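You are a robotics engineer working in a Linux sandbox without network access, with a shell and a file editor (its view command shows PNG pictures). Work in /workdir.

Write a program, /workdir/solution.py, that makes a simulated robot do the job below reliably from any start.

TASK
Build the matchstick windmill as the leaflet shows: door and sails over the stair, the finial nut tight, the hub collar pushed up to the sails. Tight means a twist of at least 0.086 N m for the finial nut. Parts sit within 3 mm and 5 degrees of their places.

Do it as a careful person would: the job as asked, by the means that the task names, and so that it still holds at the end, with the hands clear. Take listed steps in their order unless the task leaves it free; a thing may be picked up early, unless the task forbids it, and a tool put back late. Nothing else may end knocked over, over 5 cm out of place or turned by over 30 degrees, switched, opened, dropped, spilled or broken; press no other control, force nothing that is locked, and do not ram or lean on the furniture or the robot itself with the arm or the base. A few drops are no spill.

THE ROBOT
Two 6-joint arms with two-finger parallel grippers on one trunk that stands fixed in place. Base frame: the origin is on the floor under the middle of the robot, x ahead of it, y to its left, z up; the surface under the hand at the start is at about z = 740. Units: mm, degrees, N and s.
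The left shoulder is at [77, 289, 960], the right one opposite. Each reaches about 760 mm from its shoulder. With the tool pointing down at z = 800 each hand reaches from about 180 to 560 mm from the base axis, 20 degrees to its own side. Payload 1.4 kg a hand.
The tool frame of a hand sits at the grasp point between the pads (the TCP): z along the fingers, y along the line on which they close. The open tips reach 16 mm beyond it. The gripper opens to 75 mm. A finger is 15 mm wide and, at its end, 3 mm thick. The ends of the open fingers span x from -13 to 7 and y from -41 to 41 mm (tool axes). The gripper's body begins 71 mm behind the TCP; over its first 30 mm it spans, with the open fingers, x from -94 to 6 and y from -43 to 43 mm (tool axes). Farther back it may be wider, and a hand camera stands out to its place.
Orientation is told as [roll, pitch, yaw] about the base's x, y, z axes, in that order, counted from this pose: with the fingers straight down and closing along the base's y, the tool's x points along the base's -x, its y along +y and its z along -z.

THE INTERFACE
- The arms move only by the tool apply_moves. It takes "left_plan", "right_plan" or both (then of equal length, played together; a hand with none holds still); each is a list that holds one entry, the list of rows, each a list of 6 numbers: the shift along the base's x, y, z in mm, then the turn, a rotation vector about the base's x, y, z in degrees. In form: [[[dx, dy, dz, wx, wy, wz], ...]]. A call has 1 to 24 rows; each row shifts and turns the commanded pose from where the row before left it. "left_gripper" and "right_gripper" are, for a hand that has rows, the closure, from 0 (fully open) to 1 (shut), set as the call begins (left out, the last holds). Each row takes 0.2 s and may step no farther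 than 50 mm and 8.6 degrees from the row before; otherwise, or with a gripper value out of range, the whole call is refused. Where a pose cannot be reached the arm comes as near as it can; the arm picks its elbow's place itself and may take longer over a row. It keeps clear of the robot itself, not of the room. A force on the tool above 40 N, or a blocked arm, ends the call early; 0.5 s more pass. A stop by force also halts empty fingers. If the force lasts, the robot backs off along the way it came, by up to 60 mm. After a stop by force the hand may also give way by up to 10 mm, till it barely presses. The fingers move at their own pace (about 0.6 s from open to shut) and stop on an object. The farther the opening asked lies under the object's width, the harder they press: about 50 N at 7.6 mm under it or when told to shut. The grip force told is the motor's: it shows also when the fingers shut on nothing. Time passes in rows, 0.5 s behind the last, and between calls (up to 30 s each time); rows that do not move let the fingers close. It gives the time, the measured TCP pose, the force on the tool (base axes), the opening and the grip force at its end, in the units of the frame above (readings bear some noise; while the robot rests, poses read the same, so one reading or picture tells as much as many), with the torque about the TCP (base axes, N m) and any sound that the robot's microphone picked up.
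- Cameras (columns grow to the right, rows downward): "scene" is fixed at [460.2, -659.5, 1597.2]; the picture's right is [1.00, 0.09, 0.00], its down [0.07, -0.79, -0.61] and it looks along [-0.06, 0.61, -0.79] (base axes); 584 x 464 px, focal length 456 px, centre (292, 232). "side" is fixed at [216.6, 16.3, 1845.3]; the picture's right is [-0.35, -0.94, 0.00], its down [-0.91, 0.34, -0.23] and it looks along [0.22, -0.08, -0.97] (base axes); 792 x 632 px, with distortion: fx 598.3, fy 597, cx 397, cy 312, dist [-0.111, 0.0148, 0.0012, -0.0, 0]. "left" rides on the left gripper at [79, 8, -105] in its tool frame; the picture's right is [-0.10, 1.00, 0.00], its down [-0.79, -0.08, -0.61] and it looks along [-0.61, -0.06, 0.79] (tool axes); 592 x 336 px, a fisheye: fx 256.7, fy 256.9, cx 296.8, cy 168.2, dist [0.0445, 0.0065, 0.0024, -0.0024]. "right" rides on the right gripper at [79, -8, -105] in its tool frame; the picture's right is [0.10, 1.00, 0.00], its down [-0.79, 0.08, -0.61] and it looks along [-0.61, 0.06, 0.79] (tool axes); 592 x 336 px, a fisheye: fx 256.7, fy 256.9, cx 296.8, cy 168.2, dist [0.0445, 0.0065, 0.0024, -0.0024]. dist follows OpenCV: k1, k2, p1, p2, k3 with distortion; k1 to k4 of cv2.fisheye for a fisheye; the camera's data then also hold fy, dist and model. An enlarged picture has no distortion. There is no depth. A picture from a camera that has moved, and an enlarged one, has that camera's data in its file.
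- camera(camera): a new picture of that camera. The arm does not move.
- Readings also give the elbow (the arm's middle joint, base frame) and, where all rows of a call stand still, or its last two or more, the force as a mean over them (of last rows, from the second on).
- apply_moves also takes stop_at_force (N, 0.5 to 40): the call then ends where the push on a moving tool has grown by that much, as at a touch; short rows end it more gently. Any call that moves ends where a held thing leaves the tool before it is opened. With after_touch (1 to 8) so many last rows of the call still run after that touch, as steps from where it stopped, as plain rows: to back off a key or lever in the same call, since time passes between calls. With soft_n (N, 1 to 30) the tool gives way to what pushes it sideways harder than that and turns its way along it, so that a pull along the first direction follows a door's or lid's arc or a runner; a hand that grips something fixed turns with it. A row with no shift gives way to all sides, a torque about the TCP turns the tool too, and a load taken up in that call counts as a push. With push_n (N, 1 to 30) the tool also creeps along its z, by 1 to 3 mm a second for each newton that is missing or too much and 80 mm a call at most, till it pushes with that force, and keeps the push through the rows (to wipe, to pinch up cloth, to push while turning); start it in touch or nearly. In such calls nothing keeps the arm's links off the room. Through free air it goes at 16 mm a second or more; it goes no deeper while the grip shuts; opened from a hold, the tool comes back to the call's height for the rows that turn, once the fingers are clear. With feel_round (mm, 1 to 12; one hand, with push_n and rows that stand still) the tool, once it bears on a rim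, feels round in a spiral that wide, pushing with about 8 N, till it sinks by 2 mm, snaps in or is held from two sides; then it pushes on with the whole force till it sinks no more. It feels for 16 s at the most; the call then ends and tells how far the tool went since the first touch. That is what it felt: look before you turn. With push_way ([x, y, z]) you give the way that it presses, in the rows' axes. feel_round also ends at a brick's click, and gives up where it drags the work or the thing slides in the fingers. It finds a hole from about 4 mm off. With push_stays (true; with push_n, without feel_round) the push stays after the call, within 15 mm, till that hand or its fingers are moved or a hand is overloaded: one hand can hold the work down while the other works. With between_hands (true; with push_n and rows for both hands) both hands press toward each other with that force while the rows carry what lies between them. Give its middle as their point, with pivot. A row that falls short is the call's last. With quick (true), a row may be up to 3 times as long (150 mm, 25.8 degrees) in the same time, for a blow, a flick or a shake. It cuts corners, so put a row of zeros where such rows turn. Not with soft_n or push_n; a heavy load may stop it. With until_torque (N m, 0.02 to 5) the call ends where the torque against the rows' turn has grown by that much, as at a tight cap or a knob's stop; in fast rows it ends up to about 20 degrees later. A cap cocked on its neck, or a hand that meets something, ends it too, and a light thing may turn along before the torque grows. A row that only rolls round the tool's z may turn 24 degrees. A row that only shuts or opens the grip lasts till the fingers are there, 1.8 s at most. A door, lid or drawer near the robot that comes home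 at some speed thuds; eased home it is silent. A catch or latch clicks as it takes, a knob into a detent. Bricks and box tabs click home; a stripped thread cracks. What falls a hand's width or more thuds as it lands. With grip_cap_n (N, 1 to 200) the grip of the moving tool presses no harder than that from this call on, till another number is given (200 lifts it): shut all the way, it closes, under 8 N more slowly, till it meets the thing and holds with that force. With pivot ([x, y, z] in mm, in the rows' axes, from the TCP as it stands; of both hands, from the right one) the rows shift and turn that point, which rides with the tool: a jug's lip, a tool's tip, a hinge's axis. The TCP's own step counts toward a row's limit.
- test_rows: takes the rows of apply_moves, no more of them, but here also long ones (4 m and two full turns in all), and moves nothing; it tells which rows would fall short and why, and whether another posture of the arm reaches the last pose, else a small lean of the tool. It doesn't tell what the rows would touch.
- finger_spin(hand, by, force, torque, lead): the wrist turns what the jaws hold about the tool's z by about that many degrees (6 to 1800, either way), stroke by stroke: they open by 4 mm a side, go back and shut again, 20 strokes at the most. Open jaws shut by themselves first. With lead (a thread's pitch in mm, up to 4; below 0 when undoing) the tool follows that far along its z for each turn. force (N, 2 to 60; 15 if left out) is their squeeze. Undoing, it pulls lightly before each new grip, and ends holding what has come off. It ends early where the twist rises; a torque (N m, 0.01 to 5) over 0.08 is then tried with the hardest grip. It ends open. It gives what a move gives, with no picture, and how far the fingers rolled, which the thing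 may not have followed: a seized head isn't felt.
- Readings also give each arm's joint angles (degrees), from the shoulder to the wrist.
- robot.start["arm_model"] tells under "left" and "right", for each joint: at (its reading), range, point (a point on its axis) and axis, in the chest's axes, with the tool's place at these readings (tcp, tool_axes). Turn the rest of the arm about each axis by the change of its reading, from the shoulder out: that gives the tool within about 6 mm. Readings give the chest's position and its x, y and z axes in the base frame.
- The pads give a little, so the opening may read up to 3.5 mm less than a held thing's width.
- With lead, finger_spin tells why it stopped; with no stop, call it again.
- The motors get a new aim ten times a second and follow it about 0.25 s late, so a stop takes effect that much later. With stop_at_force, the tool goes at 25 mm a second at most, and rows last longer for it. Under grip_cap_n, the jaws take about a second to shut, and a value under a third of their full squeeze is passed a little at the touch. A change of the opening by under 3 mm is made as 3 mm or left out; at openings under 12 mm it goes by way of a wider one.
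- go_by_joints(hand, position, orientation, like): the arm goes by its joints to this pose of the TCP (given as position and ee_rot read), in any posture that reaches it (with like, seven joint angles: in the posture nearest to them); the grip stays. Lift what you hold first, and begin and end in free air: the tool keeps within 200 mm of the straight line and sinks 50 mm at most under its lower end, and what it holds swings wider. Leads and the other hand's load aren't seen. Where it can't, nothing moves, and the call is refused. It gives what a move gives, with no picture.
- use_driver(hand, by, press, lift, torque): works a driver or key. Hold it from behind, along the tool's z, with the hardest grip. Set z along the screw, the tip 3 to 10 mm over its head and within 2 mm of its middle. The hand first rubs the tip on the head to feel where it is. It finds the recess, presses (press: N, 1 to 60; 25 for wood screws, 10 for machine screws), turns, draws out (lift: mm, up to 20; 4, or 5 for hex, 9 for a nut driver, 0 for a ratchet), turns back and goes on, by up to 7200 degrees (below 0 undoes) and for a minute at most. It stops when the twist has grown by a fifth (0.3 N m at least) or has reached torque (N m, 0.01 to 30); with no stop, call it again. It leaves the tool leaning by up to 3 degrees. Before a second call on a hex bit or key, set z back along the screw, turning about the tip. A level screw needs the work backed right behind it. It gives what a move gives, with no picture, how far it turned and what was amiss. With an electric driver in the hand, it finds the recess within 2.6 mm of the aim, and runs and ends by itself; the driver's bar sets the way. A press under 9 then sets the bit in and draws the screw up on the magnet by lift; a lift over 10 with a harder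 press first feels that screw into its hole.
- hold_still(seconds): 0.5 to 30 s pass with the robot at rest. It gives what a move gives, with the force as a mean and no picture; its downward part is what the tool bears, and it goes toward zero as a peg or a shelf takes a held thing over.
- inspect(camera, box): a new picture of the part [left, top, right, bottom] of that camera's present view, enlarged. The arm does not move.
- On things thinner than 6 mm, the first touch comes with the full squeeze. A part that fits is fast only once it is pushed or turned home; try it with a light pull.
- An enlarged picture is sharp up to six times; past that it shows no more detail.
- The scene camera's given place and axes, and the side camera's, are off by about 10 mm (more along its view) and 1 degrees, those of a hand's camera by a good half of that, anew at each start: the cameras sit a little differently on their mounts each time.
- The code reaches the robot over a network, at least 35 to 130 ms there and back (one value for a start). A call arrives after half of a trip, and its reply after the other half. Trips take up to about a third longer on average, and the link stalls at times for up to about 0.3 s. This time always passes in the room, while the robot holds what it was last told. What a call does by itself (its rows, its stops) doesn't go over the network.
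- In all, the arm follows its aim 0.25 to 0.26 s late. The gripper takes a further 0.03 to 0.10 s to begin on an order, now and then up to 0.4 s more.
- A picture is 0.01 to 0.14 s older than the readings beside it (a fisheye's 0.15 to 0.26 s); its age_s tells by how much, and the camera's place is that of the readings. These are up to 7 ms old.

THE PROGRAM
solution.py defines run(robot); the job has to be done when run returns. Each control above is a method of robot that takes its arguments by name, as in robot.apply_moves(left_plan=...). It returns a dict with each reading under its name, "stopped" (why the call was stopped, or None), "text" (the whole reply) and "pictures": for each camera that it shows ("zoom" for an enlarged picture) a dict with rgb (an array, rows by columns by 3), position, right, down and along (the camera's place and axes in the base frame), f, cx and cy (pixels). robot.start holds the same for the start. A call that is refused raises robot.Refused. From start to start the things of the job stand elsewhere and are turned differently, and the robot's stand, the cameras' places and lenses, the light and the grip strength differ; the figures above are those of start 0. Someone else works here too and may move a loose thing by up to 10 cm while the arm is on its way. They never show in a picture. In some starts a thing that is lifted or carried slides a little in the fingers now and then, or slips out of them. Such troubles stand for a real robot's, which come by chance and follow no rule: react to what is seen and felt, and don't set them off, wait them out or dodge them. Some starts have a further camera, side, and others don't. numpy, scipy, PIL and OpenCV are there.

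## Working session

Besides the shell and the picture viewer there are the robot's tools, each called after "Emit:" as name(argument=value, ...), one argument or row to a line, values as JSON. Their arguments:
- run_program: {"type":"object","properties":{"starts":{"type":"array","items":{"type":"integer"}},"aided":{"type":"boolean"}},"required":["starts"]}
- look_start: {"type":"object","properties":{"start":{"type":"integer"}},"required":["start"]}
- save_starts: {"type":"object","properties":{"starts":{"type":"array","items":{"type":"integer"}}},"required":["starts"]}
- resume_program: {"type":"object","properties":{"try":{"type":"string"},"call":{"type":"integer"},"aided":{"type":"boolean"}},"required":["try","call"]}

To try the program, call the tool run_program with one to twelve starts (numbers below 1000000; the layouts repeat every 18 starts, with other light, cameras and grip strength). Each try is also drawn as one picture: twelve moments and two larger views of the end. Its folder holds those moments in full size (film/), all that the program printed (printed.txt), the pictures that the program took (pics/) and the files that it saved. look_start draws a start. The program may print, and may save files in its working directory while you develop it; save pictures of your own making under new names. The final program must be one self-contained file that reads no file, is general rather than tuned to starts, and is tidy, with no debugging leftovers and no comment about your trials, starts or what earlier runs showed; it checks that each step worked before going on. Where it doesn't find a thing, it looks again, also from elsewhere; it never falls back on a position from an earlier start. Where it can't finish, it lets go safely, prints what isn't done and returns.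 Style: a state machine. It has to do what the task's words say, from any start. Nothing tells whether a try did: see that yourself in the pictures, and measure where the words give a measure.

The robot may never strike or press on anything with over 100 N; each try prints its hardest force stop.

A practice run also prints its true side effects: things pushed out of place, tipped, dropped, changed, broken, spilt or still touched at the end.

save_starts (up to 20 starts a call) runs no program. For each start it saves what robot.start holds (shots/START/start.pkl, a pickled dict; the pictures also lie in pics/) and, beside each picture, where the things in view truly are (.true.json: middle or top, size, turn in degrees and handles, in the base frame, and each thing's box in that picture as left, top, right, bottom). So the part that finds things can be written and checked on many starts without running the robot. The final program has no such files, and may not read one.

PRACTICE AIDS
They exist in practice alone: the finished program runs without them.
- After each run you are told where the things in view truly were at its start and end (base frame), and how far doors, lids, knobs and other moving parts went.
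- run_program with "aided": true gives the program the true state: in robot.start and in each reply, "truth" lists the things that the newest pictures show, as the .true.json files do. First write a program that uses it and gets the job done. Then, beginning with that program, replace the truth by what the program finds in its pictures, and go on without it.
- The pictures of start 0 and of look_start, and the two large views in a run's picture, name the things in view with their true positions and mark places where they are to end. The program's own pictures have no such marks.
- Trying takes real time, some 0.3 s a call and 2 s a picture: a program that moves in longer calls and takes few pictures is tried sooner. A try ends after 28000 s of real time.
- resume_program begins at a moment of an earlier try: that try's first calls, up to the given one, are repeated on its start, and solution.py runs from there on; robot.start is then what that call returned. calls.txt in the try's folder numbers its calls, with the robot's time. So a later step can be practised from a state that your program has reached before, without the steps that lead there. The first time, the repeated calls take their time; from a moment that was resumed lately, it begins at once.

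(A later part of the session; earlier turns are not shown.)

```bash
cd /workdir; cat src/n_job.py; cat src/d_kit.py
```

```text
from m_screw import *

# ----------------------------------------------------------------------------
# The job, as a state machine: each state does one step and gives the next state
# ----------------------------------------------------------------------------

SETBACKS_ALLOWED = 12   # for each part
CARRIES_ALLOWED = 16    # for each part


class Job:
    def __init__(self, robot):
        self.scene = Scene(robot)
        self.parts = self.scene.parts = make_parts(self.scene.ground)
        self.finder = Finder(self.scene)
        self.worker = Screwer(self.scene, self.finder)
        named = {part.name: part for part in self.parts}
        self.roof, self.nut, self.collar = named["roof"], named["finial nut"], named["hub collar"]
        self.tower = self.parts[self.parts.index(named["door tier"]):self.parts.index(self.roof)]
        self.part, self.move = None, None
        self.done, self.twists = set(), 0
        self.setbacks, self.carries = collections.Counter(), collections.Counter()

    def run(self, state=None):
        state = state or self.choose
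        while state:
            note('state', self, state)  #dev
            try:
                state = state()
            except (Trouble, self.scene.robot.Refused, ValueError, IndexError) as trouble:
                print(f"setback: {trouble}")
                note('trouble', trouble)  #dev
                self.setbacks[self.part] += 1
                if state == self.give_up:
                    break
                state = self.recover if self.setbacks[self.part] <= SETBACKS_ALLOWED else self.give_up
        self.report()

    def choose(self):
        """Picks the first step that is not done."""
        if any(hand.load for hand in self.scene.hands):
            return self.plan
        if "calibrate" not in self.done:
            return self.calibrate
        if "survey" not in self.done:
            return self.survey
        for self.part in self.parts:
            if not self.part.built:
                return self.locate
            if self.part is self.nut and "tighten" not in self.done:
                return self.tighten
            if self.part is self.nut and "straighten" not in self.done:
                return self.review
        return self.finish if "inspect" in self.done else self.inspect

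    def calibrate(self):
        for hand in self.scene.hands:
            if len(hand.model.sightings) < 3:
                self.scene.calibrate(hand)
            self.scene.park(hand)
        self.done.add("calibrate")
        return self.choose

    def survey(self):
        for swing in (0, 40 * DEG):
            if any(part.pose is None and part.holder is None for part in self.parts):
                self.finder.survey(swing)
        self.scene.keep_out = [self.scene.surroundings]
        self.done.add("survey")
        return self.choose

    def locate(self):
        """Finds the next part: on its seat, if it may have got there, or else on the table."""
        part = self.part
        if part.handled and (part.pose is None or part.is_at_seat(part.pose)):
            self.worker.face_seat(part)
            if self.worker.check_seat(part, self.scene.hands[0]) is None:
                part.forget()
            elif part.is_seated():
                return self.accept
            elif part.is_caught():
                return self.nudge if part.level else self.press_home
        if part.pose is None:
            self.finder.search(part)
        self.finder.examine(part)
        return self.make_room

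    def make_room(self):
        """Turns to a neighbour first, if that is in the way."""
        self.part = Planner(self.scene, self.part).hindrance() or self.part
        self.finder.examine(self.part)
        return self.plan

    def plan(self):
        """Plans the next carry: toward the seat, or aside for a part whose turn has not come."""
        planner = Planner(self.scene, self.part)
        self.move = planner.to_seat() if self.part is self.scene.next_part() else planner.to_mat()
        note('plan', planner, self.move)  #dev
        if not self.move.hand.load:
            return self.take
        return self.present if self.move.final else self.set_down

    def take(self):
        self.carries[self.part] += 1
        if self.carries[self.part] > CARRIES_ALLOWED:
            return self.give_up
        try:
            self.worker.take(self.part, self.move)
        except Elsewhere:
            return self.choose
        return self.plan

    def set_down(self):
        self.worker.set_down(self.move)
        return self.choose

    def present(self):
        hand = self.move.hand
        meant = self.worker.present(self.move)
        mm, degrees = self.part.apart(meant, hand.load.pose)
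        return self.join if mm < 3 and degrees < 8 else self.plan

    def join(self):
        hand, worker, misses = self.move.hand, self.worker, []
        push = worker.slide_on if self.part.level else worker.press_down
        push = worker.start_thread if self.part is self.nut else push
        if not any(worker.enter(hand, misses) and push(hand) for _ in range(8)):
            raise Trouble(f"the {self.part.name} does not go on")
        return self.let_go

    def let_go(self):
        part, hand = self.part, self.move.hand
        self.worker.let_go(hand, self.move.leave_opening)
        self.worker.check_seat(part, hand)
        if part.level and part.is_caught() and not part.is_seated():
            return self.nudge
        return self.accept

    def accept(self):
        if not self.part.is_seated():
            raise Trouble(f"the {self.part.name} is not seen on its seat")
        self.part.built = True
        return self.choose

    def press_home(self):
        """Grips an upright part again that has stayed short of its seat, and presses it down."""
        part = self.part
        self.move = Planner(self.scene, part).in_place([part.goal() @ inv(part.pose)])
        self.worker.come_to_seat(part, self.move)
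        self.worker.grip(part, self.move, part.pose @ self.move.grasp.tool)
        self.worker.press_down(self.move.hand)
        return self.let_go

    def nudge(self):
        """Pushes a level part home that is already on its guide."""
        part = self.part
        motions = [part.goal(share * part.miss(part.pose)[0] - PUSH_GAP) @ inv(part.pose) for share in (0.5, 0)]
        self.move = Planner(self.scene, part, grasps=part.pushes()).in_place(motions)
        self.worker.come_to_seat(part, self.move)
        self.worker.nudge(part, self.move)
        return self.accept

    def tighten(self):
        self.worker.screw_down(self.nut)
        self.done.add("tighten")
        return self.choose

    def review(self):
        """Looks the mill over; notes the parts that have come off it, and whether the tower is twisted."""
        self.worker.face_mill()
        missing = self.worker.survey_mill(self.scene.hands)
        for part in reversed(missing):
            if not any(other.built and other.parent is part for other in self.parts):
                part.forget()
        if not self.nut.built:
            self.done -= {"tighten", "straighten"}
        if "tighten" in self.done and not missing and self.twists < 5 and self.worker.next_twist(self.tower, 1.5):
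            return self.straighten
        self.done |= {"straighten"} if "tighten" in self.done else set()
        return self.choose

    def straighten(self):
        self.twists += 1
        self.worker.straighten(self.tower, self.roof)
        return self.review

    def inspect(self):
        """Looks the finished mill over, and checks once more that the collar is up to the sails."""
        if self.review() == self.straighten:
            return self.straighten
        if all(part.built for part in self.parts):
            collar = self.collar
            self.worker.face_seat(collar)
            collar.built = self.worker.check_seat(collar, self.scene.hands[0]) is not None and collar.is_seated()
            if not collar.built:
                raise Trouble("the hub collar is not seen up against the sails")
            self.done.add("inspect")
        return self.choose

    def recover(self):
        """Gets the hands clear after a setback and looks the mill over; if setbacks keep coming, begins afresh."""
        scene, part, afresh = self.scene, self.part, self.setbacks[self.part] % 3 == 0
        if self.move:
            self.move.part.shunned.append((self.move.hand, self.move.grasp))
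            self.move = None
        for hand in sorted(scene.hands, key=lambda hand: hand.load is not None):
            with contextlib.suppress(Trouble):
                self.worker.get_clear(hand)
        holder = next((hand for hand in scene.hands if hand.load), None)
        if holder:
            with contextlib.suppress(NoWay):
                scene.park(scene.other(holder))
            if not afresh:
                return self.choose
            self.worker.set_down(Planner(scene, holder.load.part).to_mat())
        elif afresh and part and not part.built:
            part.forget()
        return self.review if self.parts[0].built else self.choose

    def give_up(self):
        for hand in self.scene.hands:
            self.worker.get_clear(hand)
            if hand.load:
                self.worker.set_down(Planner(self.scene, hand.load.part).to_mat())
        return self.finish

    def finish(self):
        for hand in self.scene.hands:
            self.scene.park(hand)

    def report(self):
        undone = [f"the {part.name} is not on" for part in self.parts if not part.built]
        undone += ["the finial nut is not tight"] * ("tighten" not in self.done)
        print("not done: " + "; ".join(undone) if undone else "the windmill is built")


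def run(robot):
    Job(robot).run()
from c_shapes import *

# ----------------------------------------------------------------------------
# The kit. Each part is described as it stands in the finished mill, whose front faces -x.
# ----------------------------------------------------------------------------

BOARD_SIZE, BOARD_THICKNESS = np.array([300.0, 840.0]), 12.0
GROUND_SIZE = np.array([136.0, 116.0, 12.0])


def peg(z, width=16.0, height=11.0, at=(0, 0)):
    return stack(4, [(z, width), (z + height - 1, width), (z + height, width - 2)], WOOD, at)


def socket(width=16.5, at=(0, 0)):
    return stack(4, [(-0.1, width), (1, width)], DARK, at)


def panel(low, high, width, zs, material, quarter=0):
    """A thin panel on a wall of a tier that tapers from width low to width high."""
    corners = [(-(low + (high - low) * z / 30) / 2 - depth, y, z)
               for y in (-width / 2, width / 2) for z in zs for depth in (0.1, -0.5)]
    return np.array(corners) @ turn(Z, quarter * 90 * DEG).T, material


def door_tier_solids():
    return [stack(8, [(0, 60), (30, 55)], BROWN), peg(30), socket(),
            panel(60, 55, 13.5, (11.3, 28.5), WHITE)]


def tier_solids(low, band):
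    high, between = low - 5, low - 5 * 21.7 / 30
    return [stack(8, [(0, low), (21.7, between)], WOOD), stack(8, [(21.7, between), (30, high)], band),
            peg(30), socket()] + [panel(low, high, 6.5, (7, 17), DARK, k) for k in range(4)]


def gallery_solids():
    return [stack(8, [(0, 84), (5, 84)], BROWN), stack(8, [(5, 49), (18, 49)], BROWN), peg(18), socket()]


def stair_solids():
    return [box((-16, 16), 24, (0, 4.2), WOOD), box((-8, 16), 24, (4.2, 8.6), WOOD),
            box((0, 16), 24, (8.6, 13), WOOD), socket(9.5, (8, 0))]


def head_solids():
    return [box((-30, 45), 40, (0, 26), WOOD), peg(26, 15, 8.6), socket(),
            stack(12, [(34.6, 5.5), (57.5, 5.5)], STEEL), box((26, 41), 5.3, (25, 26.1), DARK),
            box((-30.1, -29), 8.4, (11.2, 19.6), DARK)]


def roof_solids():
    return [stack(4, [(0, 44), (9, 44), (22, 18)], RED), box(6.5, 6.5, (21, 22.1), DARK), socket(15.5)]


def nut_solids():
    ball = [(18 + 5.2 * np.sin(a), 10.4 * np.cos(a)) for a in np.radians([-70, -35, 0, 30])]
    return [stack(20, [(0, 17.8), (12, 17.8)], BRASS), stack(12, ball + [(25.3, 1)], BRASS),
            stack(12, [(-0.1, 6), (1, 6)], DARK)]


def vane_solids():
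    blade = [(-7.5, 13), (8, 13), (26.5, 27), (26.5, 51.7), (-7.5, 37.7)]
    edging = [(26.5, 51.7), (26.5, 53), (-7.5, 39), (-7.5, 37.7)]
    return [(np.array([(x, y, z) for x, z in outline for y in (-2.5, 2.5)], float), material)
            for outline, material in ((blade, WOOD), (edging, RED))] + [box(15, 5, (0, 13), WOOD)]


def shaft_solids():
    return placed(LAID, [stack(4, [(-45.5, 6), (-44.5, 8), (18, 8), (19, 6)], WOOD),
                         stack(4, [(-16, 16), (0, 16)], BROWN)])


def sail_solids(colour):
    solids = [box(7, 23.5, 23.5, colour), box(7.2, 9.3, 9.3, DARK), box(5, 132, 4.3, colour)]
    for sign in (-1, 1):
        solids.append(box(2, (sign * 21.3, sign * 65.9), 23.6, WHITE))
        for y in np.linspace(22.4, 64.8, 5):
            solids.append(box(3.5, (sign * y - 1.2, sign * y + 1.2), 24, colour))
    return solids


def collar_solids():
    return placed(LAID, [stack(8, [(-6, 22), (6, 22)], GREEN)]) + [box(12.2, 8.4, 8.4, DARK)]


def ground_solids():
    solids = [box(*GROUND_SIZE[:2], (0, 12), GREEN), peg(12, at=(10, 0)), peg(12, 9, 7, at=(-30, 0))]
    for sign in (-1, 1):
        solids += [box((sign * 68.5, sign * 77.5), 82, (0, 8), BEECH),
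                   box(96, (sign * 58.5, sign * 67.5), (0, 8), BEECH)]
    return solids


def board_solids():
    """The board with its mat, and the table round it; the origin is the middle of the mat."""
    return [box(*BOARD_SIZE, (-0.1, 0), MAT), box(*BOARD_SIZE, (-BOARD_THICKNESS, -0.1), RIM),
            box(900, 2000, (-40, -BOARD_THICKNESS), TABLE)]


def holder_solids():
    """The blocks on the board in which the sails and the vane come."""
    return [box((-109.4, -90.6), (-293.7, -256.3), (0, 26), BEECH),
            box((46, 74.4), (-374.4, -355.6), (0, 13), BEECH),
            box((-25, -18.5), (-285, -265), (0, 11.6), BEECH),
            box((-11, -4.5), (-285, -265), (0, 11.6), BEECH)]


# A finger's sections in the tool's frame, from its tip back: z, least x, inner and outer face.
FINGER = [(16, -6.9, 0.05, 2.6), (-9.8, -27.7, 0.75, 7.0), (-45.8, -64.2, 3.8, 21.7), (-62, -64.2, 3.8, 21.7)]
PALM = box((-96, 8), 92, (-200, -58), BLACK)


def finger_solids(opening):
    return [(np.array([(x, sign * (opening / 2 + y), z) for z, back, inner, outer in pair
                       for x in (back, 6) for y in (inner, outer)]), BLACK)
            for pair in itertools.pairwise(FINGER) for sign in (-1, 1)]
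```

```bash
cd /workdir; cat src/i_parts.py; cat dev/exp.py
```

```text
from h_scene import *

# ----------------------------------------------------------------------------
# The parts: how each can rest, how it can be held, and where it goes
# ----------------------------------------------------------------------------


def turns_about(axis, count):
    return list(pose(turn(axis, np.arange(count) * 2 * np.pi / count)))


ANYWHERE = (-200, 200)
LIFT = 34.0             # how far a part is lifted straight up
HOVER = 12.0            # how far a part waits before it meets its parent
PUSH_GAP = 4.0          # how far the finger tips wait before a part that they are going to push


class Grip:
    """Two faces that lie across y, and the turns that give the part's like pairs of faces.

    The pads should cover the faces, which span xs and zs, about the point best. The finger tips
    keep a margin inside x_room and z_room, on the sides that they point toward, and the fingers
    keep off the spans in the_way. They may open wider than the faces by any of spares.
    """

    def __init__(self, width, xs, zs, best, x_room=ANYWHERE, z_room=ANYWHERE, turns=(np.eye(4),),
                 margins=(4, 2.5), cost=0, the_way=((0, 0), (0, 0)), spares=(16, 10, 6)):
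        self.width, self.spans, self.best = width, np.array([xs, zs], float), np.array(best, float)
        self.room, self.turns, self.margins, self.cost = np.array([x_room, z_room]), turns, margins, cost
        self.the_way, self.spares = the_way, spares

    def placements(self):
        """For each way the fingers can point, the best tool poses and their costs."""
        def lattice(spans, step):
            return np.stack(np.meshgrid(*(np.arange(low + step / 2, high, step) for low, high in spans)),
                            -1).reshape(-1, 2)

        def under_finger(points):
            across, along = np.moveaxis(points, -1, 0)
            return (along < 0) & (along > -26) & (across < 6) & (across > 0.8 * along - 6.9)

        near = np.clip(self.spans, self.best[:, None] - 16, self.best[:, None] + 16)
        face, tips = lattice(near, 1.5), lattice(self.best[:, None] + [-12, 12], 1)
        obstacle = lattice(self.the_way, 0.5)
        for sign, angle in itertools.product((1, -1), range(0, 360, 10)):
            rot = aligning(Y, sign * Y) @ turn(Y, angle * DEG)
            axes = rot[::2, ::2]
            covered, blocked = (under_finger((points - tips[:, None]) @ axes) for points in (face, obstacle))
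            count = covered.sum(1) + 1e-6
            cost = 9 * np.exp(-count * 1.5 ** 2 / 60) + norm(covered @ face / count[:, None] - self.best) / 2.5
            corners = tips[:, None] + np.outer([-6.9, 6], axes[:, 0])
            inside = np.c_[corners.min(1) - self.room[:, 0], self.room[:, 1] - corners.max(1)]
            inside = inside[:, np.r_[-axes[:, 1], axes[:, 1]] > -0.1].min(1) - 100 * blocked.any(1)
            for k in {np.where(inside >= margin, cost, np.inf).argmin() for margin in self.margins}:
                if inside[k] >= min(self.margins) and count[k] * 1.5 ** 2 > 26:
                    tip = np.array([tips[k, 0], 0, tips[k, 1]])
                    yield pose(rot, tip - rot @ (0, 0, FINGER[0][0])), self.cost + cost[k]


class Grasp:
    """The tool's pose in a part's frame, the width it closes on, and how much less it is liked."""

    def __init__(self, tool, width, cost, openings):
        self.tool, self.width, self.cost, self.openings = tool, width, cost, openings


class Part(Body):
    """A part of the kit. It goes along way, over the last depth mm, to its seat on its parent.

    Its mouth has to pass a tight place on its guide gate mm before the seat, and is then turned on
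    by twist. From catch mm beyond the gate it stays on by itself. Once let go, it may fall short of
    its seat by leeway mm, which is more where a later step takes it home. A level part slides best
    if it lifts the front of its parent by rise degrees; it may be let go halt mm early, and then pushed.
    """

    def __init__(self, name, solids, symmetries, grips, parent, seat, depth, way=-Z):
        super().__init__(Shape(solids), None)
        self.name, self.symmetries, self.grips = name, symmetries, grips
        self.parent, self.seat, self.depth, self.way = parent, seat, depth, way
        self.mouth, self.gate, self.twist = way * (self.shape.corners @ way).max(), depth, 0.0
        self.level = abs(way[2]) < 0.5
        self.guide, self.catch, self.leeway, self.rise = parent, 4.5 if self.level else 2, 1.8, 0.0
        self.holder, self.least_tilt, self.halt = None, 15 * DEG, 0.0
        self.sighting, self.last_place, self.shunned = None, None, []
        self.in_holder = self.handled = self.built = False
        self.skin = Skin(self.shape)
        shares = np.bincount(self.skin.sample_materials, minlength=STEEL)[:STEEL]
        self.colour = np.argmax(shares * np.where(np.arange(STEEL) == WOOD, 0.25, 1))
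        self.showiness = self.skin.areas.mean() * np.mean(self.skin.materials < STEEL) * (2 + (self.colour != WOOD))
        self.rests = self.find_rests()
        self.ups = np.array([(rest @ s)[2, :3] for rest, _ in self.rests for s in symmetries])
        self.lookalikes = self.find_lookalikes()
        self.grasps = self.find_grasps()

    def find_rests(self):
        """The unlike ways to lie on a plane at height 0, each with the tilt that it can stand."""
        hulls = [ConvexHull(corners) for corners, material in self.shape.solids if material != DARK]
        mass = np.average([h.points.mean(0) for h in hulls], 0, [h.volume for h in hulls])
        corners, rests = np.vstack([h.points for h in hulls]), []
        for *down, offset in np.unique(ConvexHull(corners).equations.round(4), axis=0):
            rest = pose(aligning(down, -Z), (0, 0, -offset))
            rest[:2, 3] = -apply(rest, self.shape.centre)[:2]
            points, middle = apply(rest, corners), apply(rest, mass)
            foot = ConvexHull(points[points[:, 2] < 0.3, :2], qhull_options="QJ").equations
            tilt = np.arctan2(-(foot[:, :2] @ middle[:2] + foot[:, 2]).max(), middle[2])
            alike = any((s[:3, :3] @ down) @ other[2, :3] < -0.98 for s in self.symmetries for other, _ in rests)
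            if tilt > 1.8 * DEG and not alike:
                rests.append((rest, tilt))
        return sorted(rests, key=lambda r: -r[0][2, 2] - r[1] / 10)

    def find_lookalikes(self):
        """The turns that are no symmetries and yet leave the part looking much the same."""
        corners = max(self.shape.solids, key=lambda solid: ConvexHull(solid[0]).volume)[0]
        middles = [(corners.min(0) + corners.max(0)) / 2, self.shape.centre]
        found = [np.eye(4)]
        for axis, eighths in itertools.product((Z, X, Y), range(1, 8)):
            turns = [about(middle, turn(axis, eighths * 45 * DEG)) for middle in middles]
            offs = [np.abs(self.shape.distance(apply(turned, self.skin.samples))).mean() for turned in turns]
            turned = turns[np.argmin(offs)]
            if min(offs) < 0.085 * self.shape.radius and all(self.apart(turned, other)[1] > 20 for other in found):
                found.append(turned)
        return found[1:]

    def apart(self, a, b):
        """By how many mm and degrees two poses differ, symmetries aside."""
        cosine = (np.einsum("sij,ij->s", np.array(self.symmetries)[:, :3, :3], a[:3, :3].T @ b[:3, :3]).max() - 1) / 2
        return norm(apply(a, self.shape.centre) - apply(b, self.shape.centre)), np.arccos(np.clip(cosine, -1, 1)) / DEG

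    def tilt(self, at):
        """By how much a pose is off the nearest way to rest."""
        return np.arccos(min((self.ups @ at[2, :3]).max(), 1))

    def turned(self, poses, vectors):
        """A stack of poses, each turned about the part's middle by a rotation vector."""
        centres = apply(poses, self.shape.centre[None])[:, 0]
        rots = Rotation.from_rotvec(vectors).as_matrix() @ poses[:, :3, :3]
        return pose(rots, centres - rots @ self.shape.centre)

    def find_grasps(self):
        """All ways to put the pads on the gripping places without the hand meeting the part."""
        grasps, itself = [], [Body(self.shape, np.eye(4))]
        for grip in self.grips:
            tools, costs = (np.array(a) for a in zip(*grip.placements()))

            def fits(opening, backs, room):
                balls, ways = gripper_balls(opening), [grip.turns[0] @ tools @ shift(0, 0, -back) for back in backs]
                return np.min([clearance(apply(way, balls[:, :3]), balls[:, 3], itself, 3) for way in ways], 0) > room

            openings = [min(grip.width + spare, FULL_OPENING) for spare in grip.spares]
            opened = np.transpose([fits(opening, (0, 8, 16, 28), 0.25) for opening in openings])
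            for k in np.flatnonzero(fits(grip.width + 2.5, (0,), 0.1) & opened.any(1)):
                wide = list(itertools.compress(openings, opened[k]))
                grasps += [Grasp(turned @ tools[k], grip.width, costs[k], wide) for turned in grip.turns]
        return grasps

    def pushes(self):
        """Ways to put the finger tips before a level part: shut at the shaft's end, or else astride the shaft."""
        opening = 0.0 if self.guide is self.parent else 15.5
        face, tip = shift((self.shape.low[0] - PUSH_GAP) * X), shift(-FINGER[0][1], 0, -FINGER[0][0])
        return [Grasp(face @ rolled @ pose(tool_axes(0, lean * DEG)) @ tip, opening, 0, [opening])
                for rolled in turns_about(X, 16) for lean in (48, 58, 68)]

    def forget(self):
        if self.pose is not None:
            self.last_place = self.centre
        self.pose, self.sighting, self.in_holder, self.built = None, None, False, False

    def goal(self, short=0.0):
        """The pose that falls short of the seat by so much."""
        return self.parent.pose @ shift(-short * self.way) @ self.seat

    def place(self):
        """The pose in a mill that is built without any play."""
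        return (self.parent.place() if isinstance(self.parent, Part) else self.parent.pose) @ self.seat

    def miss(self, at):
        """How far a pose falls short of the seat, and how far its mouth lies beside the way there."""
        off = (apply(at, self.mouth) - apply(self.goal(), self.mouth)) @ self.parent.pose[:3, :3]
        return -off @ self.way, norm(np.cross(off, self.way))

    def skew(self):
        """The motion by which the guide is off its seat on the parent."""
        return np.eye(4) if self.guide is self.parent else self.guide.pose @ inv(self.guide.goal())

    def entered(self, at):
        """How far the mouth has got beyond the gate."""
        return self.gate - self.miss(inv(self.skew()) @ at)[0]

    def astray(self, at):
        """How far the mouth lies beside the guide's opening."""
        return self.miss(inv(self.skew()) @ at)[1]

    def is_caught(self):
        return self.pose is not None and self.is_at_seat(self.pose) and self.entered(self.pose) > self.catch

    def is_seated(self):
        return self.is_caught() and self.miss(self.pose)[0] < self.leeway

    def is_at_seat(self, at):
        """Whether a pose lies on the last stretch of the way to the seat."""
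        short, aside = self.miss(at) if self.guide.built else (np.inf, np.inf)
        return -6 < short < self.depth + 6 and aside < 8

    def lift(self, at):
        """The motion that takes the part from a pose into free air: off its seat, or else straight up."""
        if self.is_at_seat(at):
            return self.goal(self.depth + HOVER) @ inv(self.goal(self.miss(at)[0]))
        return shift(LIFT * Z)


def make_parts(ground):
    """The parts in the leaflet's order."""
    once, square, eighths = turns_about(Z, 1), turns_about(Z, 4), turns_about(Z, 8)[:4]

    def by_peg(z, cost):
        return Grip(16, (-8, 8), (z, z + 10), (0, z + 5), z_room=(z, 200), turns=square[:2], cost=cost)

    def by_wall(width):
        half = 0.207 * width
        return Grip(width - 2, (-half, half), (0, 30), (0, 18), (-half - 4, half + 4), (0, 200), eighths, (8,))

    def tier(name, width, band, parent, height):
        return Part(name, tier_solids(width, band), square, [by_wall(width), by_peg(30, 3)],
                    parent, shift(0, 0, height), 11)

    def sail(name, colour, seat, depth):
        blades = [end @ pose(turn(Z, 90 * DEG)) for end in turns_about(X, 2)]
        grips = [Grip(5, (21.3, 65.9), (-11.8, 11.8), (y, 0), (18, 200), (-11.8, 11.8), blades, (4, 13), cost)
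                 for y, cost in ((35, 0), (52, 1))]
        grips.append(Grip(23.5, (-3.5, 3.5), (-11.7, 11.7), (0, 0), (-3.5, 3.5), turns=[pose(turn(X, 90 * DEG))],
                          margins=(1.5, -0.6), cost=3))
        grips.append(Grip(23.5, (-3.5, 3.5), (2, 11.7), (0, 7), (-3.5, 3.5), turns=turns_about(X, 2),
                          margins=(-0.6,), cost=8, the_way=((-3, 3), (-2.75, 2.75)), spares=(6,)))
        part = Part(name, sail_solids(colour), [a @ b for a in turns_about(X, 2) for b in turns_about(Z, 2)],
                    grips, head, shaft.seat @ seat, depth, X)
        part.lookalikes += [shift(0, -10.6, 0), shift(0, 10.6, 0)]
        return part

    stair = Part("stair", stair_solids(), once, [Grip(24, (-4, 16), (0, 13), (7, 7), z_room=(0, 200), margins=(4, 2))],
                 ground, shift(-38, 0, 12), 7)
    door = Part("door tier", door_tier_solids(), once, [by_wall(60), by_peg(30, 3)], ground, shift(TOWER_ON_GROUND), 11)
    wide = tier("wide tier", 55, RED, door, 30)
    by_boss = Grip(49, (-10, 10), (5, 18), (0, 12), z_room=(5, 200), turns=eighths)
    gallery = Part("gallery", gallery_solids(), square, [by_boss, by_peg(18, 2)], wide, shift(0, 0, 30), 11)
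    medium = tier("medium tier", 49, BLUE, gallery, 18)
    narrow = tier("narrow tier", 44, GREEN, medium, 30)
    by_sides = Grip(40, (-30, 45), (0, 26), (2, 15), z_room=(0, 200), margins=(6,))
    by_top = Grip(15, (-7.5, 7.5), (26, 34), (0, 30), z_room=(26, 200), turns=square[1:2], margins=(1.5,), cost=5)
    by_height = Grip(26, (12, 45), (-20, 20), (22, 0), z_room=(-20, 20), turns=[pose(turn(X, 90 * DEG), (0, 0, 13))],
                     margins=(6,), cost=2, the_way=((-10, 10), (-10, 10)))
    head = Part("head", head_solids(), once, [by_sides, by_top, by_height], narrow, shift(0, 0, 30), 11)
    roof = Part("roof", roof_solids(), square,
                [Grip(44, (-22, 22), (0, 9), (0, 5), z_room=(0, 200), turns=square[:2], margins=(0.4,))],
                head, shift(0, 0, 26), 31.5)
    by_rim = Grip(17.8, (-3.5, 3.5), (0, 12), (0, 6), (-8.9, 8.9), (-1, 200), turns_about(Z, 24)[:12], (3,))
    nut = Part("finial nut", nut_solids(), turns_about(Z, 24), [by_rim], head, shift(0, 0, 48), 9.5)
    by_faces = [Grip(5, (-7.5, 26.5), (18, 46), best, z_room=(13, 200), margins=(6,), cost=cost)
                for best, cost in (((4, 31), 0), ((13, 37), 2))]
    by_edges = Grip(34, (-2.5, 2.5), (27, 39), (0, 33), (-2.5, 2.5), turns=[pose(turn(Z, 90 * DEG), (9.5, 0, 0))],
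                    margins=(-0.3,), cost=6)
    vane = Part("tail vane", vane_solids(), once, by_faces + [by_edges], head, shift(33.5, 0, 13), 13)
    by_block = Grip(16, (-16, 0), (-8, 8), (-8, 0), (-200, 0), (-8, 8), turns_about(X, 4)[:2])
    shaft = Part("wind shaft", shaft_solids(), turns_about(X, 4), [by_block], head, shift(-30, 0, 15.4), 19, X)
    red = sail("red sail", RED, shift(-19.5, 0, 0), 29.5)
    blue = sail("blue sail", BLUE, pose(turn(X, 90 * DEG), (-26.5, 0, 0)), 22.5)
    by_flats = Grip(22, (-6, 6), (-4.6, 4.6), (0, 0), (-6, 6), (-11, 11), turns_about(X, 8)[:4], (3, 2))
    collar = Part("hub collar", collar_solids(), [a @ b for a in turns_about(X, 4) for b in turns_about(Z, 2)],
                  [by_flats], head, shaft.seat @ shift(-36, 0, 0), 15.5, X)
    nut.least_tilt = vane.least_tilt = 7 * DEG
    roof.gate, vane.catch, shaft.catch, shaft.rise, collar.catch = 22.5, 5, 7.5, 1.5, 6
    nut.twist, nut.catch, nut.leeway = -70 * DEG, 1.5, 8
    shaft.leeway, red.leeway, blue.leeway, collar.leeway = 2.5, 2.5, 2.5, 1.3
    red.guide = blue.guide = collar.guide = shaft
    collar.halt = 4.0
    vane.holder, blue.holder = shift(60, -365, 0), pose(turn(X, 90 * DEG), (-100, -275, 66))
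    return [stair, door, wide, gallery, medium, narrow, head, roof, nut, vane, shaft, red, blue, collar]
import sys,os,pickle,time,re,builtins,traceback; sys.path[:0]=[os.environ.get('SRC','/workdir/src'),'/workdir/dev']
from n_job import *
import truth as TR
np.set_printoptions(precision=1, suppress=True, linewidth=170)
def fmt(g): return '[%.1f %.1f %.1f|%.1f %.1f %.1f]'%(*g[:3],*(g[3:]/DEG))
KNOWN=re.compile(r'^(t:|left_|right_|chest |(left|right) joints allow|stops so far)')
class G: offline=False; rec=None; log=None; job=None; t0=time.time(); stop=None; pics=True; last=None; ev=[]
def w(*a):
    if G.log is None: G.log=open('log.txt','w',buffering=1) if '/runs/' in os.getcwd() else sys.stdout
    print(G.rec.n if G.rec else '',*a,file=G.log)
class Rec:
    def __init__(s,robot,n=0): s.robot=robot; s.n=n; s.start=robot.start; s.Refused=robot.Refused; G.rec=s
    def __getattr__(s,name):
        f=getattr(s.robot,name)
        def call(**k):
            r=f(**k); s.n+=1; s.last=r
            if not G.offline:
                os.makedirs('r',exist_ok=True); d=dict(r); d['pictures']={c:dict(p,rgb=cv2.imencode('.png',np.asarray(p['rgb']),[16,1])[1]) for c,p in r.get('pictures',{}).items()}
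                pickle.dump((name,k,d),open('r/%04d.pkl'%s.n,'wb'))
                if name=='apply_moves':
                    h='left' if 'left_plan' in k else 'right'; F=np.array(r[h+'_ft_force'])
                    if norm(F)>14: w('  <force>',h,F)
            x=[l for l in r['text'].split('\n') if l.strip() and not KNOWN.match(l)]
            if name not in('inspect','camera') and (x or r['stopped']): w('  <%s> %s'%(name,' '.join(x)[:170]))
            return r
        return call
def overlay(view,bodies,others,name):
    if not G.pics or not G.rec: return
    im=view.rgb.copy(); e=Edges(view,bodies,list(others)+view.screens)
    for u in view.project(e.points): cv2.circle(im,tuple((u*8).round().astype(int)),5,(0,255,255),-1,cv2.LINE_AA,3)
    o='/workdir/tmp/o' if G.offline else 'o'; os.makedirs(o,exist_ok=True); cv2.imwrite(o+'/%04d_%s.jpg'%(G.rec.n,name),im[::-1,::-1,::-1],[1,80])
def cams(V): return 'cam '+' '.join('%.2f/%d'%(v.fit.share,v.fit.count) for v in V)
class Done(Exception): pass
def snapshot(job):
    S=job.scene; P=job.parts
    H=[{k:v for k,v in h.__dict__.items() if k not in('robot','load','lens','reply')} for h in S.hands]
    L=[h.load and (P.index(h.load.part),h.load.grasp,h.load.pose) for h in S.hands]
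    R=[{k:v for k,v in h.reply.items() if k!='pictures'} for h in S.hands]; m=job.move
    d=dict(H=H,L=L,R=R,lens=[h.lens for h in S.hands],board=S.board.pose,ground=S.ground.pose,P=[(p.pose,p.built,p.in_holder,p.last_place,p.handled) for p in P],done=job.done,n=G.rec.n,part=job.part and P.index(job.part),
           move=m and (S.hands.index(m.hand),m.grasp,(m.pick_opening,m.leave_opening),m.source,m.target,m.final))
    return d
def save(job,tag):
    d=snapshot(job); os.makedirs('ck',exist_ok=True)
    if not os.path.exists('ck/lens.pkl'): pickle.dump(d['lens'],open('ck/lens.pkl','wb'))
    del d['lens']; pickle.dump(d,open('ck/%04d_%s.pkl'%(G.rec.n,tag),'wb'))
class Fake:
    Refused=KeyError
    def __init__(s): s.start=pickle.load(open('/workdir/shots/0/start.pkl','rb'))
def load(run,n,robot=None):
    import glob; f=sorted(glob.glob(f'/workdir/runs/{run}/ck/{n:04d}_*.pkl'),key=os.path.getmtime)[0]; d=pickle.load(open(f,'rb')); lens=pickle.load(open(f'/workdir/runs/{run}/ck/lens.pkl','rb'))
    job=Job(Fake()); restore(job,d,lens,robot)
    return job,getattr(job,f.split('_')[-1][:-4].replace('-','_'),None)
def restore(job,d,lens,robot):
    S=job.scene; P=job.parts; rec=robot and Rec(robot,d['n']); S.robot=rec or S.robot; G.job=job
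    for h,x,l,r,le in zip(S.hands,d['H'],d['L'],d['R'],lens):
        h.__dict__.update(x); h.robot=rec; h.reply=r; h.lens=le; h.load=l and Load(P[l[0]],l[1],l[2])
    S.set_board(d['board']); S.ground.pose=d['ground']; job.done=d['done']; job.part=None if d['part'] is None else P[d['part']]
    if 'survey' in job.done: S.keep_out=[S.surroundings]
    for p,x in zip(P,d['P']):
        p.pose,p.built,p.in_holder,p.last_place=x[:4]; p.handled=x[4] if len(x)>4 else p.built; p.in_holder=p.in_holder and p.pose is not None
        if p.handled: p.holder=None
    m=d['move']; job.move=m and Move(*([] if 'src_041' in os.environ.get('SRC','') else [job.part]),S.hands[m[0]],*m[1:])
def note(kind,*a):
    S=G.job and G.job.scene
    if kind=='state':
        job,st=a; G.job=job; n=st.__name__
        if n!='choose':
            w('==',n,job.part.name if job.part else '','%.0fs'%(time.time()-G.t0)); G.last=n
            if G.rec and not G.offline: save(job,n.replace('_','-'))
        if G.stop and G.stop(job,n): raise Done
    elif kind=='trouble':
        isinstance(a[0],(ValueError,IndexError)) and print('BUG',traceback.format_exception(a[0])[-2:])
        tb=traceback.extract_tb(a[0].__traceback__); w('!!',a[0],'<'.join(t.name for t in tb[::-1][:5])); G.ev.append('%d %s: %s'%(G.rec.n,G.last,str(a[0])[:70]))
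    elif kind=='seen':
        p,s=a; w(' seen',p.name,(p.centre-S.board.pose[:3,3]) if S else '','up',p.pose[2,:3].round(2).tolist(),'s%.2f c%.1f lead %.1f n%d'%(s.share,s.colour,s.lead,len(s.evidence)))
        if S: overlay(s.evidence[0].view,[p],S.bodies([p]),'seen_'+p.name[:4])
    elif kind=='confirm':
        p,s=a; w(' confirm',fmt(gap(p.pose,s.pose)),'s%.2f c%.1f'%(s.share,s.colour),cams([s.evidence[0].view])); overlay(s.evidence[0].view,[Body(p.shape,s.pose)],S.bodies([p]),'confirm_'+p.name[:4])
    elif kind=='load':
        p,s,at,n=a; w(' load',fmt(gap(at,s.pose)),'s%.2f c%.1f n%d'%(s.share,s.colour,n),cams([e.view for e in s.evidence]))
        for k,e in enumerate(s.evidence): overlay(e.view,[Body(p.shape,s.pose)],S.bodies([p]),'load%d_'%k+p.name[:4])
    elif kind=='joint':
        p,at,F,V=a; H=[h for h in F if isinstance(h,Hand)]; f,g=F[p],F[p.parent]
        w(' joint own',fmt(gap(at,f.pose)),'%.2f'%f.share,'par',fmt(gap(p.parent.pose,g.pose)),'%.2f'%g.share,*['hand %s %.2f'%(fmt(gap(h.tool,F[h].pose)),F[h].share) for h in H],' '.join('%.1f'%F[b].share for b in F if b not in (p,p.parent,*H)))
        B=[Body(b.gripper().shape if b in H else b.shape,x.pose) for b,x in F.items()]
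        for k,v in enumerate(V):
            v=copy.copy(v); v.screens=[s for s in v.screens if s.shape not in [b.shape for b in B]]; overlay(v,B,S.standing(list(F)),'joint%d_'%k+p.name[:4])
    elif kind=='measured':
        p,st=a; R=p.parent.pose[:3,:3]; off=(apply(p.pose,p.mouth)-apply(p.skew()@p.goal(p.gate),p.mouth))@(p.skew()[:3,:3]@R); w('  rel%s'%('*' if st else ''),fmt(np.r_[off,gap(p.skew()@p.goal(),p.pose)[3:]]))
    elif kind=='mill':
        B,F,V=a; w(' mill',' '.join('%s %.1f/%.1f(%.1f)'%(p.name[:3],norm(apply(p.place(),p.shape.centre)-apply(f.pose,p.shape.centre)),p.apart(p.place(),f.pose)[1],f.share) for p,f in zip(B,F)),cams(V))
        for k,v in enumerate(V): overlay(v,[Body(p.shape,f.pose) for p,f in zip(B,F)],S.standing(B),'mill%d'%k)
    elif kind=='plan':
        pl,m=a; T=m.target@m.grasp.tool; w(' plan',''.join('LR'[h] for _,h,_ in pl.legs),'cost %.1f'%pl.cost,'w',m.grasp.width,'open',m.pick_opening,m.leave_opening,'lean %.0f'%(np.arccos(-T[2,2])/DEG),'q',(m.hand.model.joints(T)/DEG).round())
    elif kind=='bymill': a[0].expected and w(' bymill %.2f/%d'%(a[0].share,a[0].count),fmt(a[1]))
    elif kind=='missed': w(' missed',fmt(a[0]))
    elif kind=='seat': w(' seat %.1f aside %.1f abs'%a[1:],fmt(gap(a[0].place(),a[0].pose)))
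    else: w(' '+kind,*[round(float(x),1) if isinstance(x,(float,np.floating)) else x for x in a])
builtins.note=note
def start_no(): return int(re.search(r'start(\d+)',os.getcwd()).group(1))
def seed(S,i):
    T=TR.things(i); B=TR.board_of(T); Q=TR.poses(T,B,S.parts); off=S.board.pose@inv(shift(*B,752))
    for p in S.parts: p.pose=off@Q[p.name] if p.name in Q else None
def drive(robot,resume=None,stop=None,before=None):
    G.stop=stop
    try:
        if resume: job,state=load(*resume,robot)
        else: job=Job(Rec(robot)); state=None
        G.job=job
        if before: state=before(job) or state
        job.run(state)
    except Done: print('stopped at',G.last,job.part and job.part.name)
    except Exception: t=traceback.format_exc(); w(t); print(''.join(t.splitlines(True)[-5:]))
    print('calls',G.rec.n,'%.0fs'%(time.time()-G.t0))
class Replay:
    Refused=KeyError
    def __init__(s,run,n): s.run=run; s.n=n; s.start=None
    def __getattr__(s,name):
        def call(**k):
            s.n+=1; f=f'/workdir/runs/{s.run}/r/{s.n:04d}.pkl'
            if not os.path.exists(f) or s.n>G.until: raise Done
            nm,kk,d=pickle.load(open(f,'rb'))
            if nm!=name: print('diverged at',s.n,nm,name); raise Done
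            for p in d['pictures'].values(): p['rgb']=cv2.imdecode(p['rgb'],1)
            return d
        return call
def replay(run,n,until=1e9,state=None,stop=None):
    """runs the job offline from checkpoint n on the recorded replies"""
    G.offline=True; G.until=until; G.stop=stop; job,st=load(run,n,Replay(run,n))
    try: job.run(getattr(job,state) if state else st)
    except Done: pass
    return job
```

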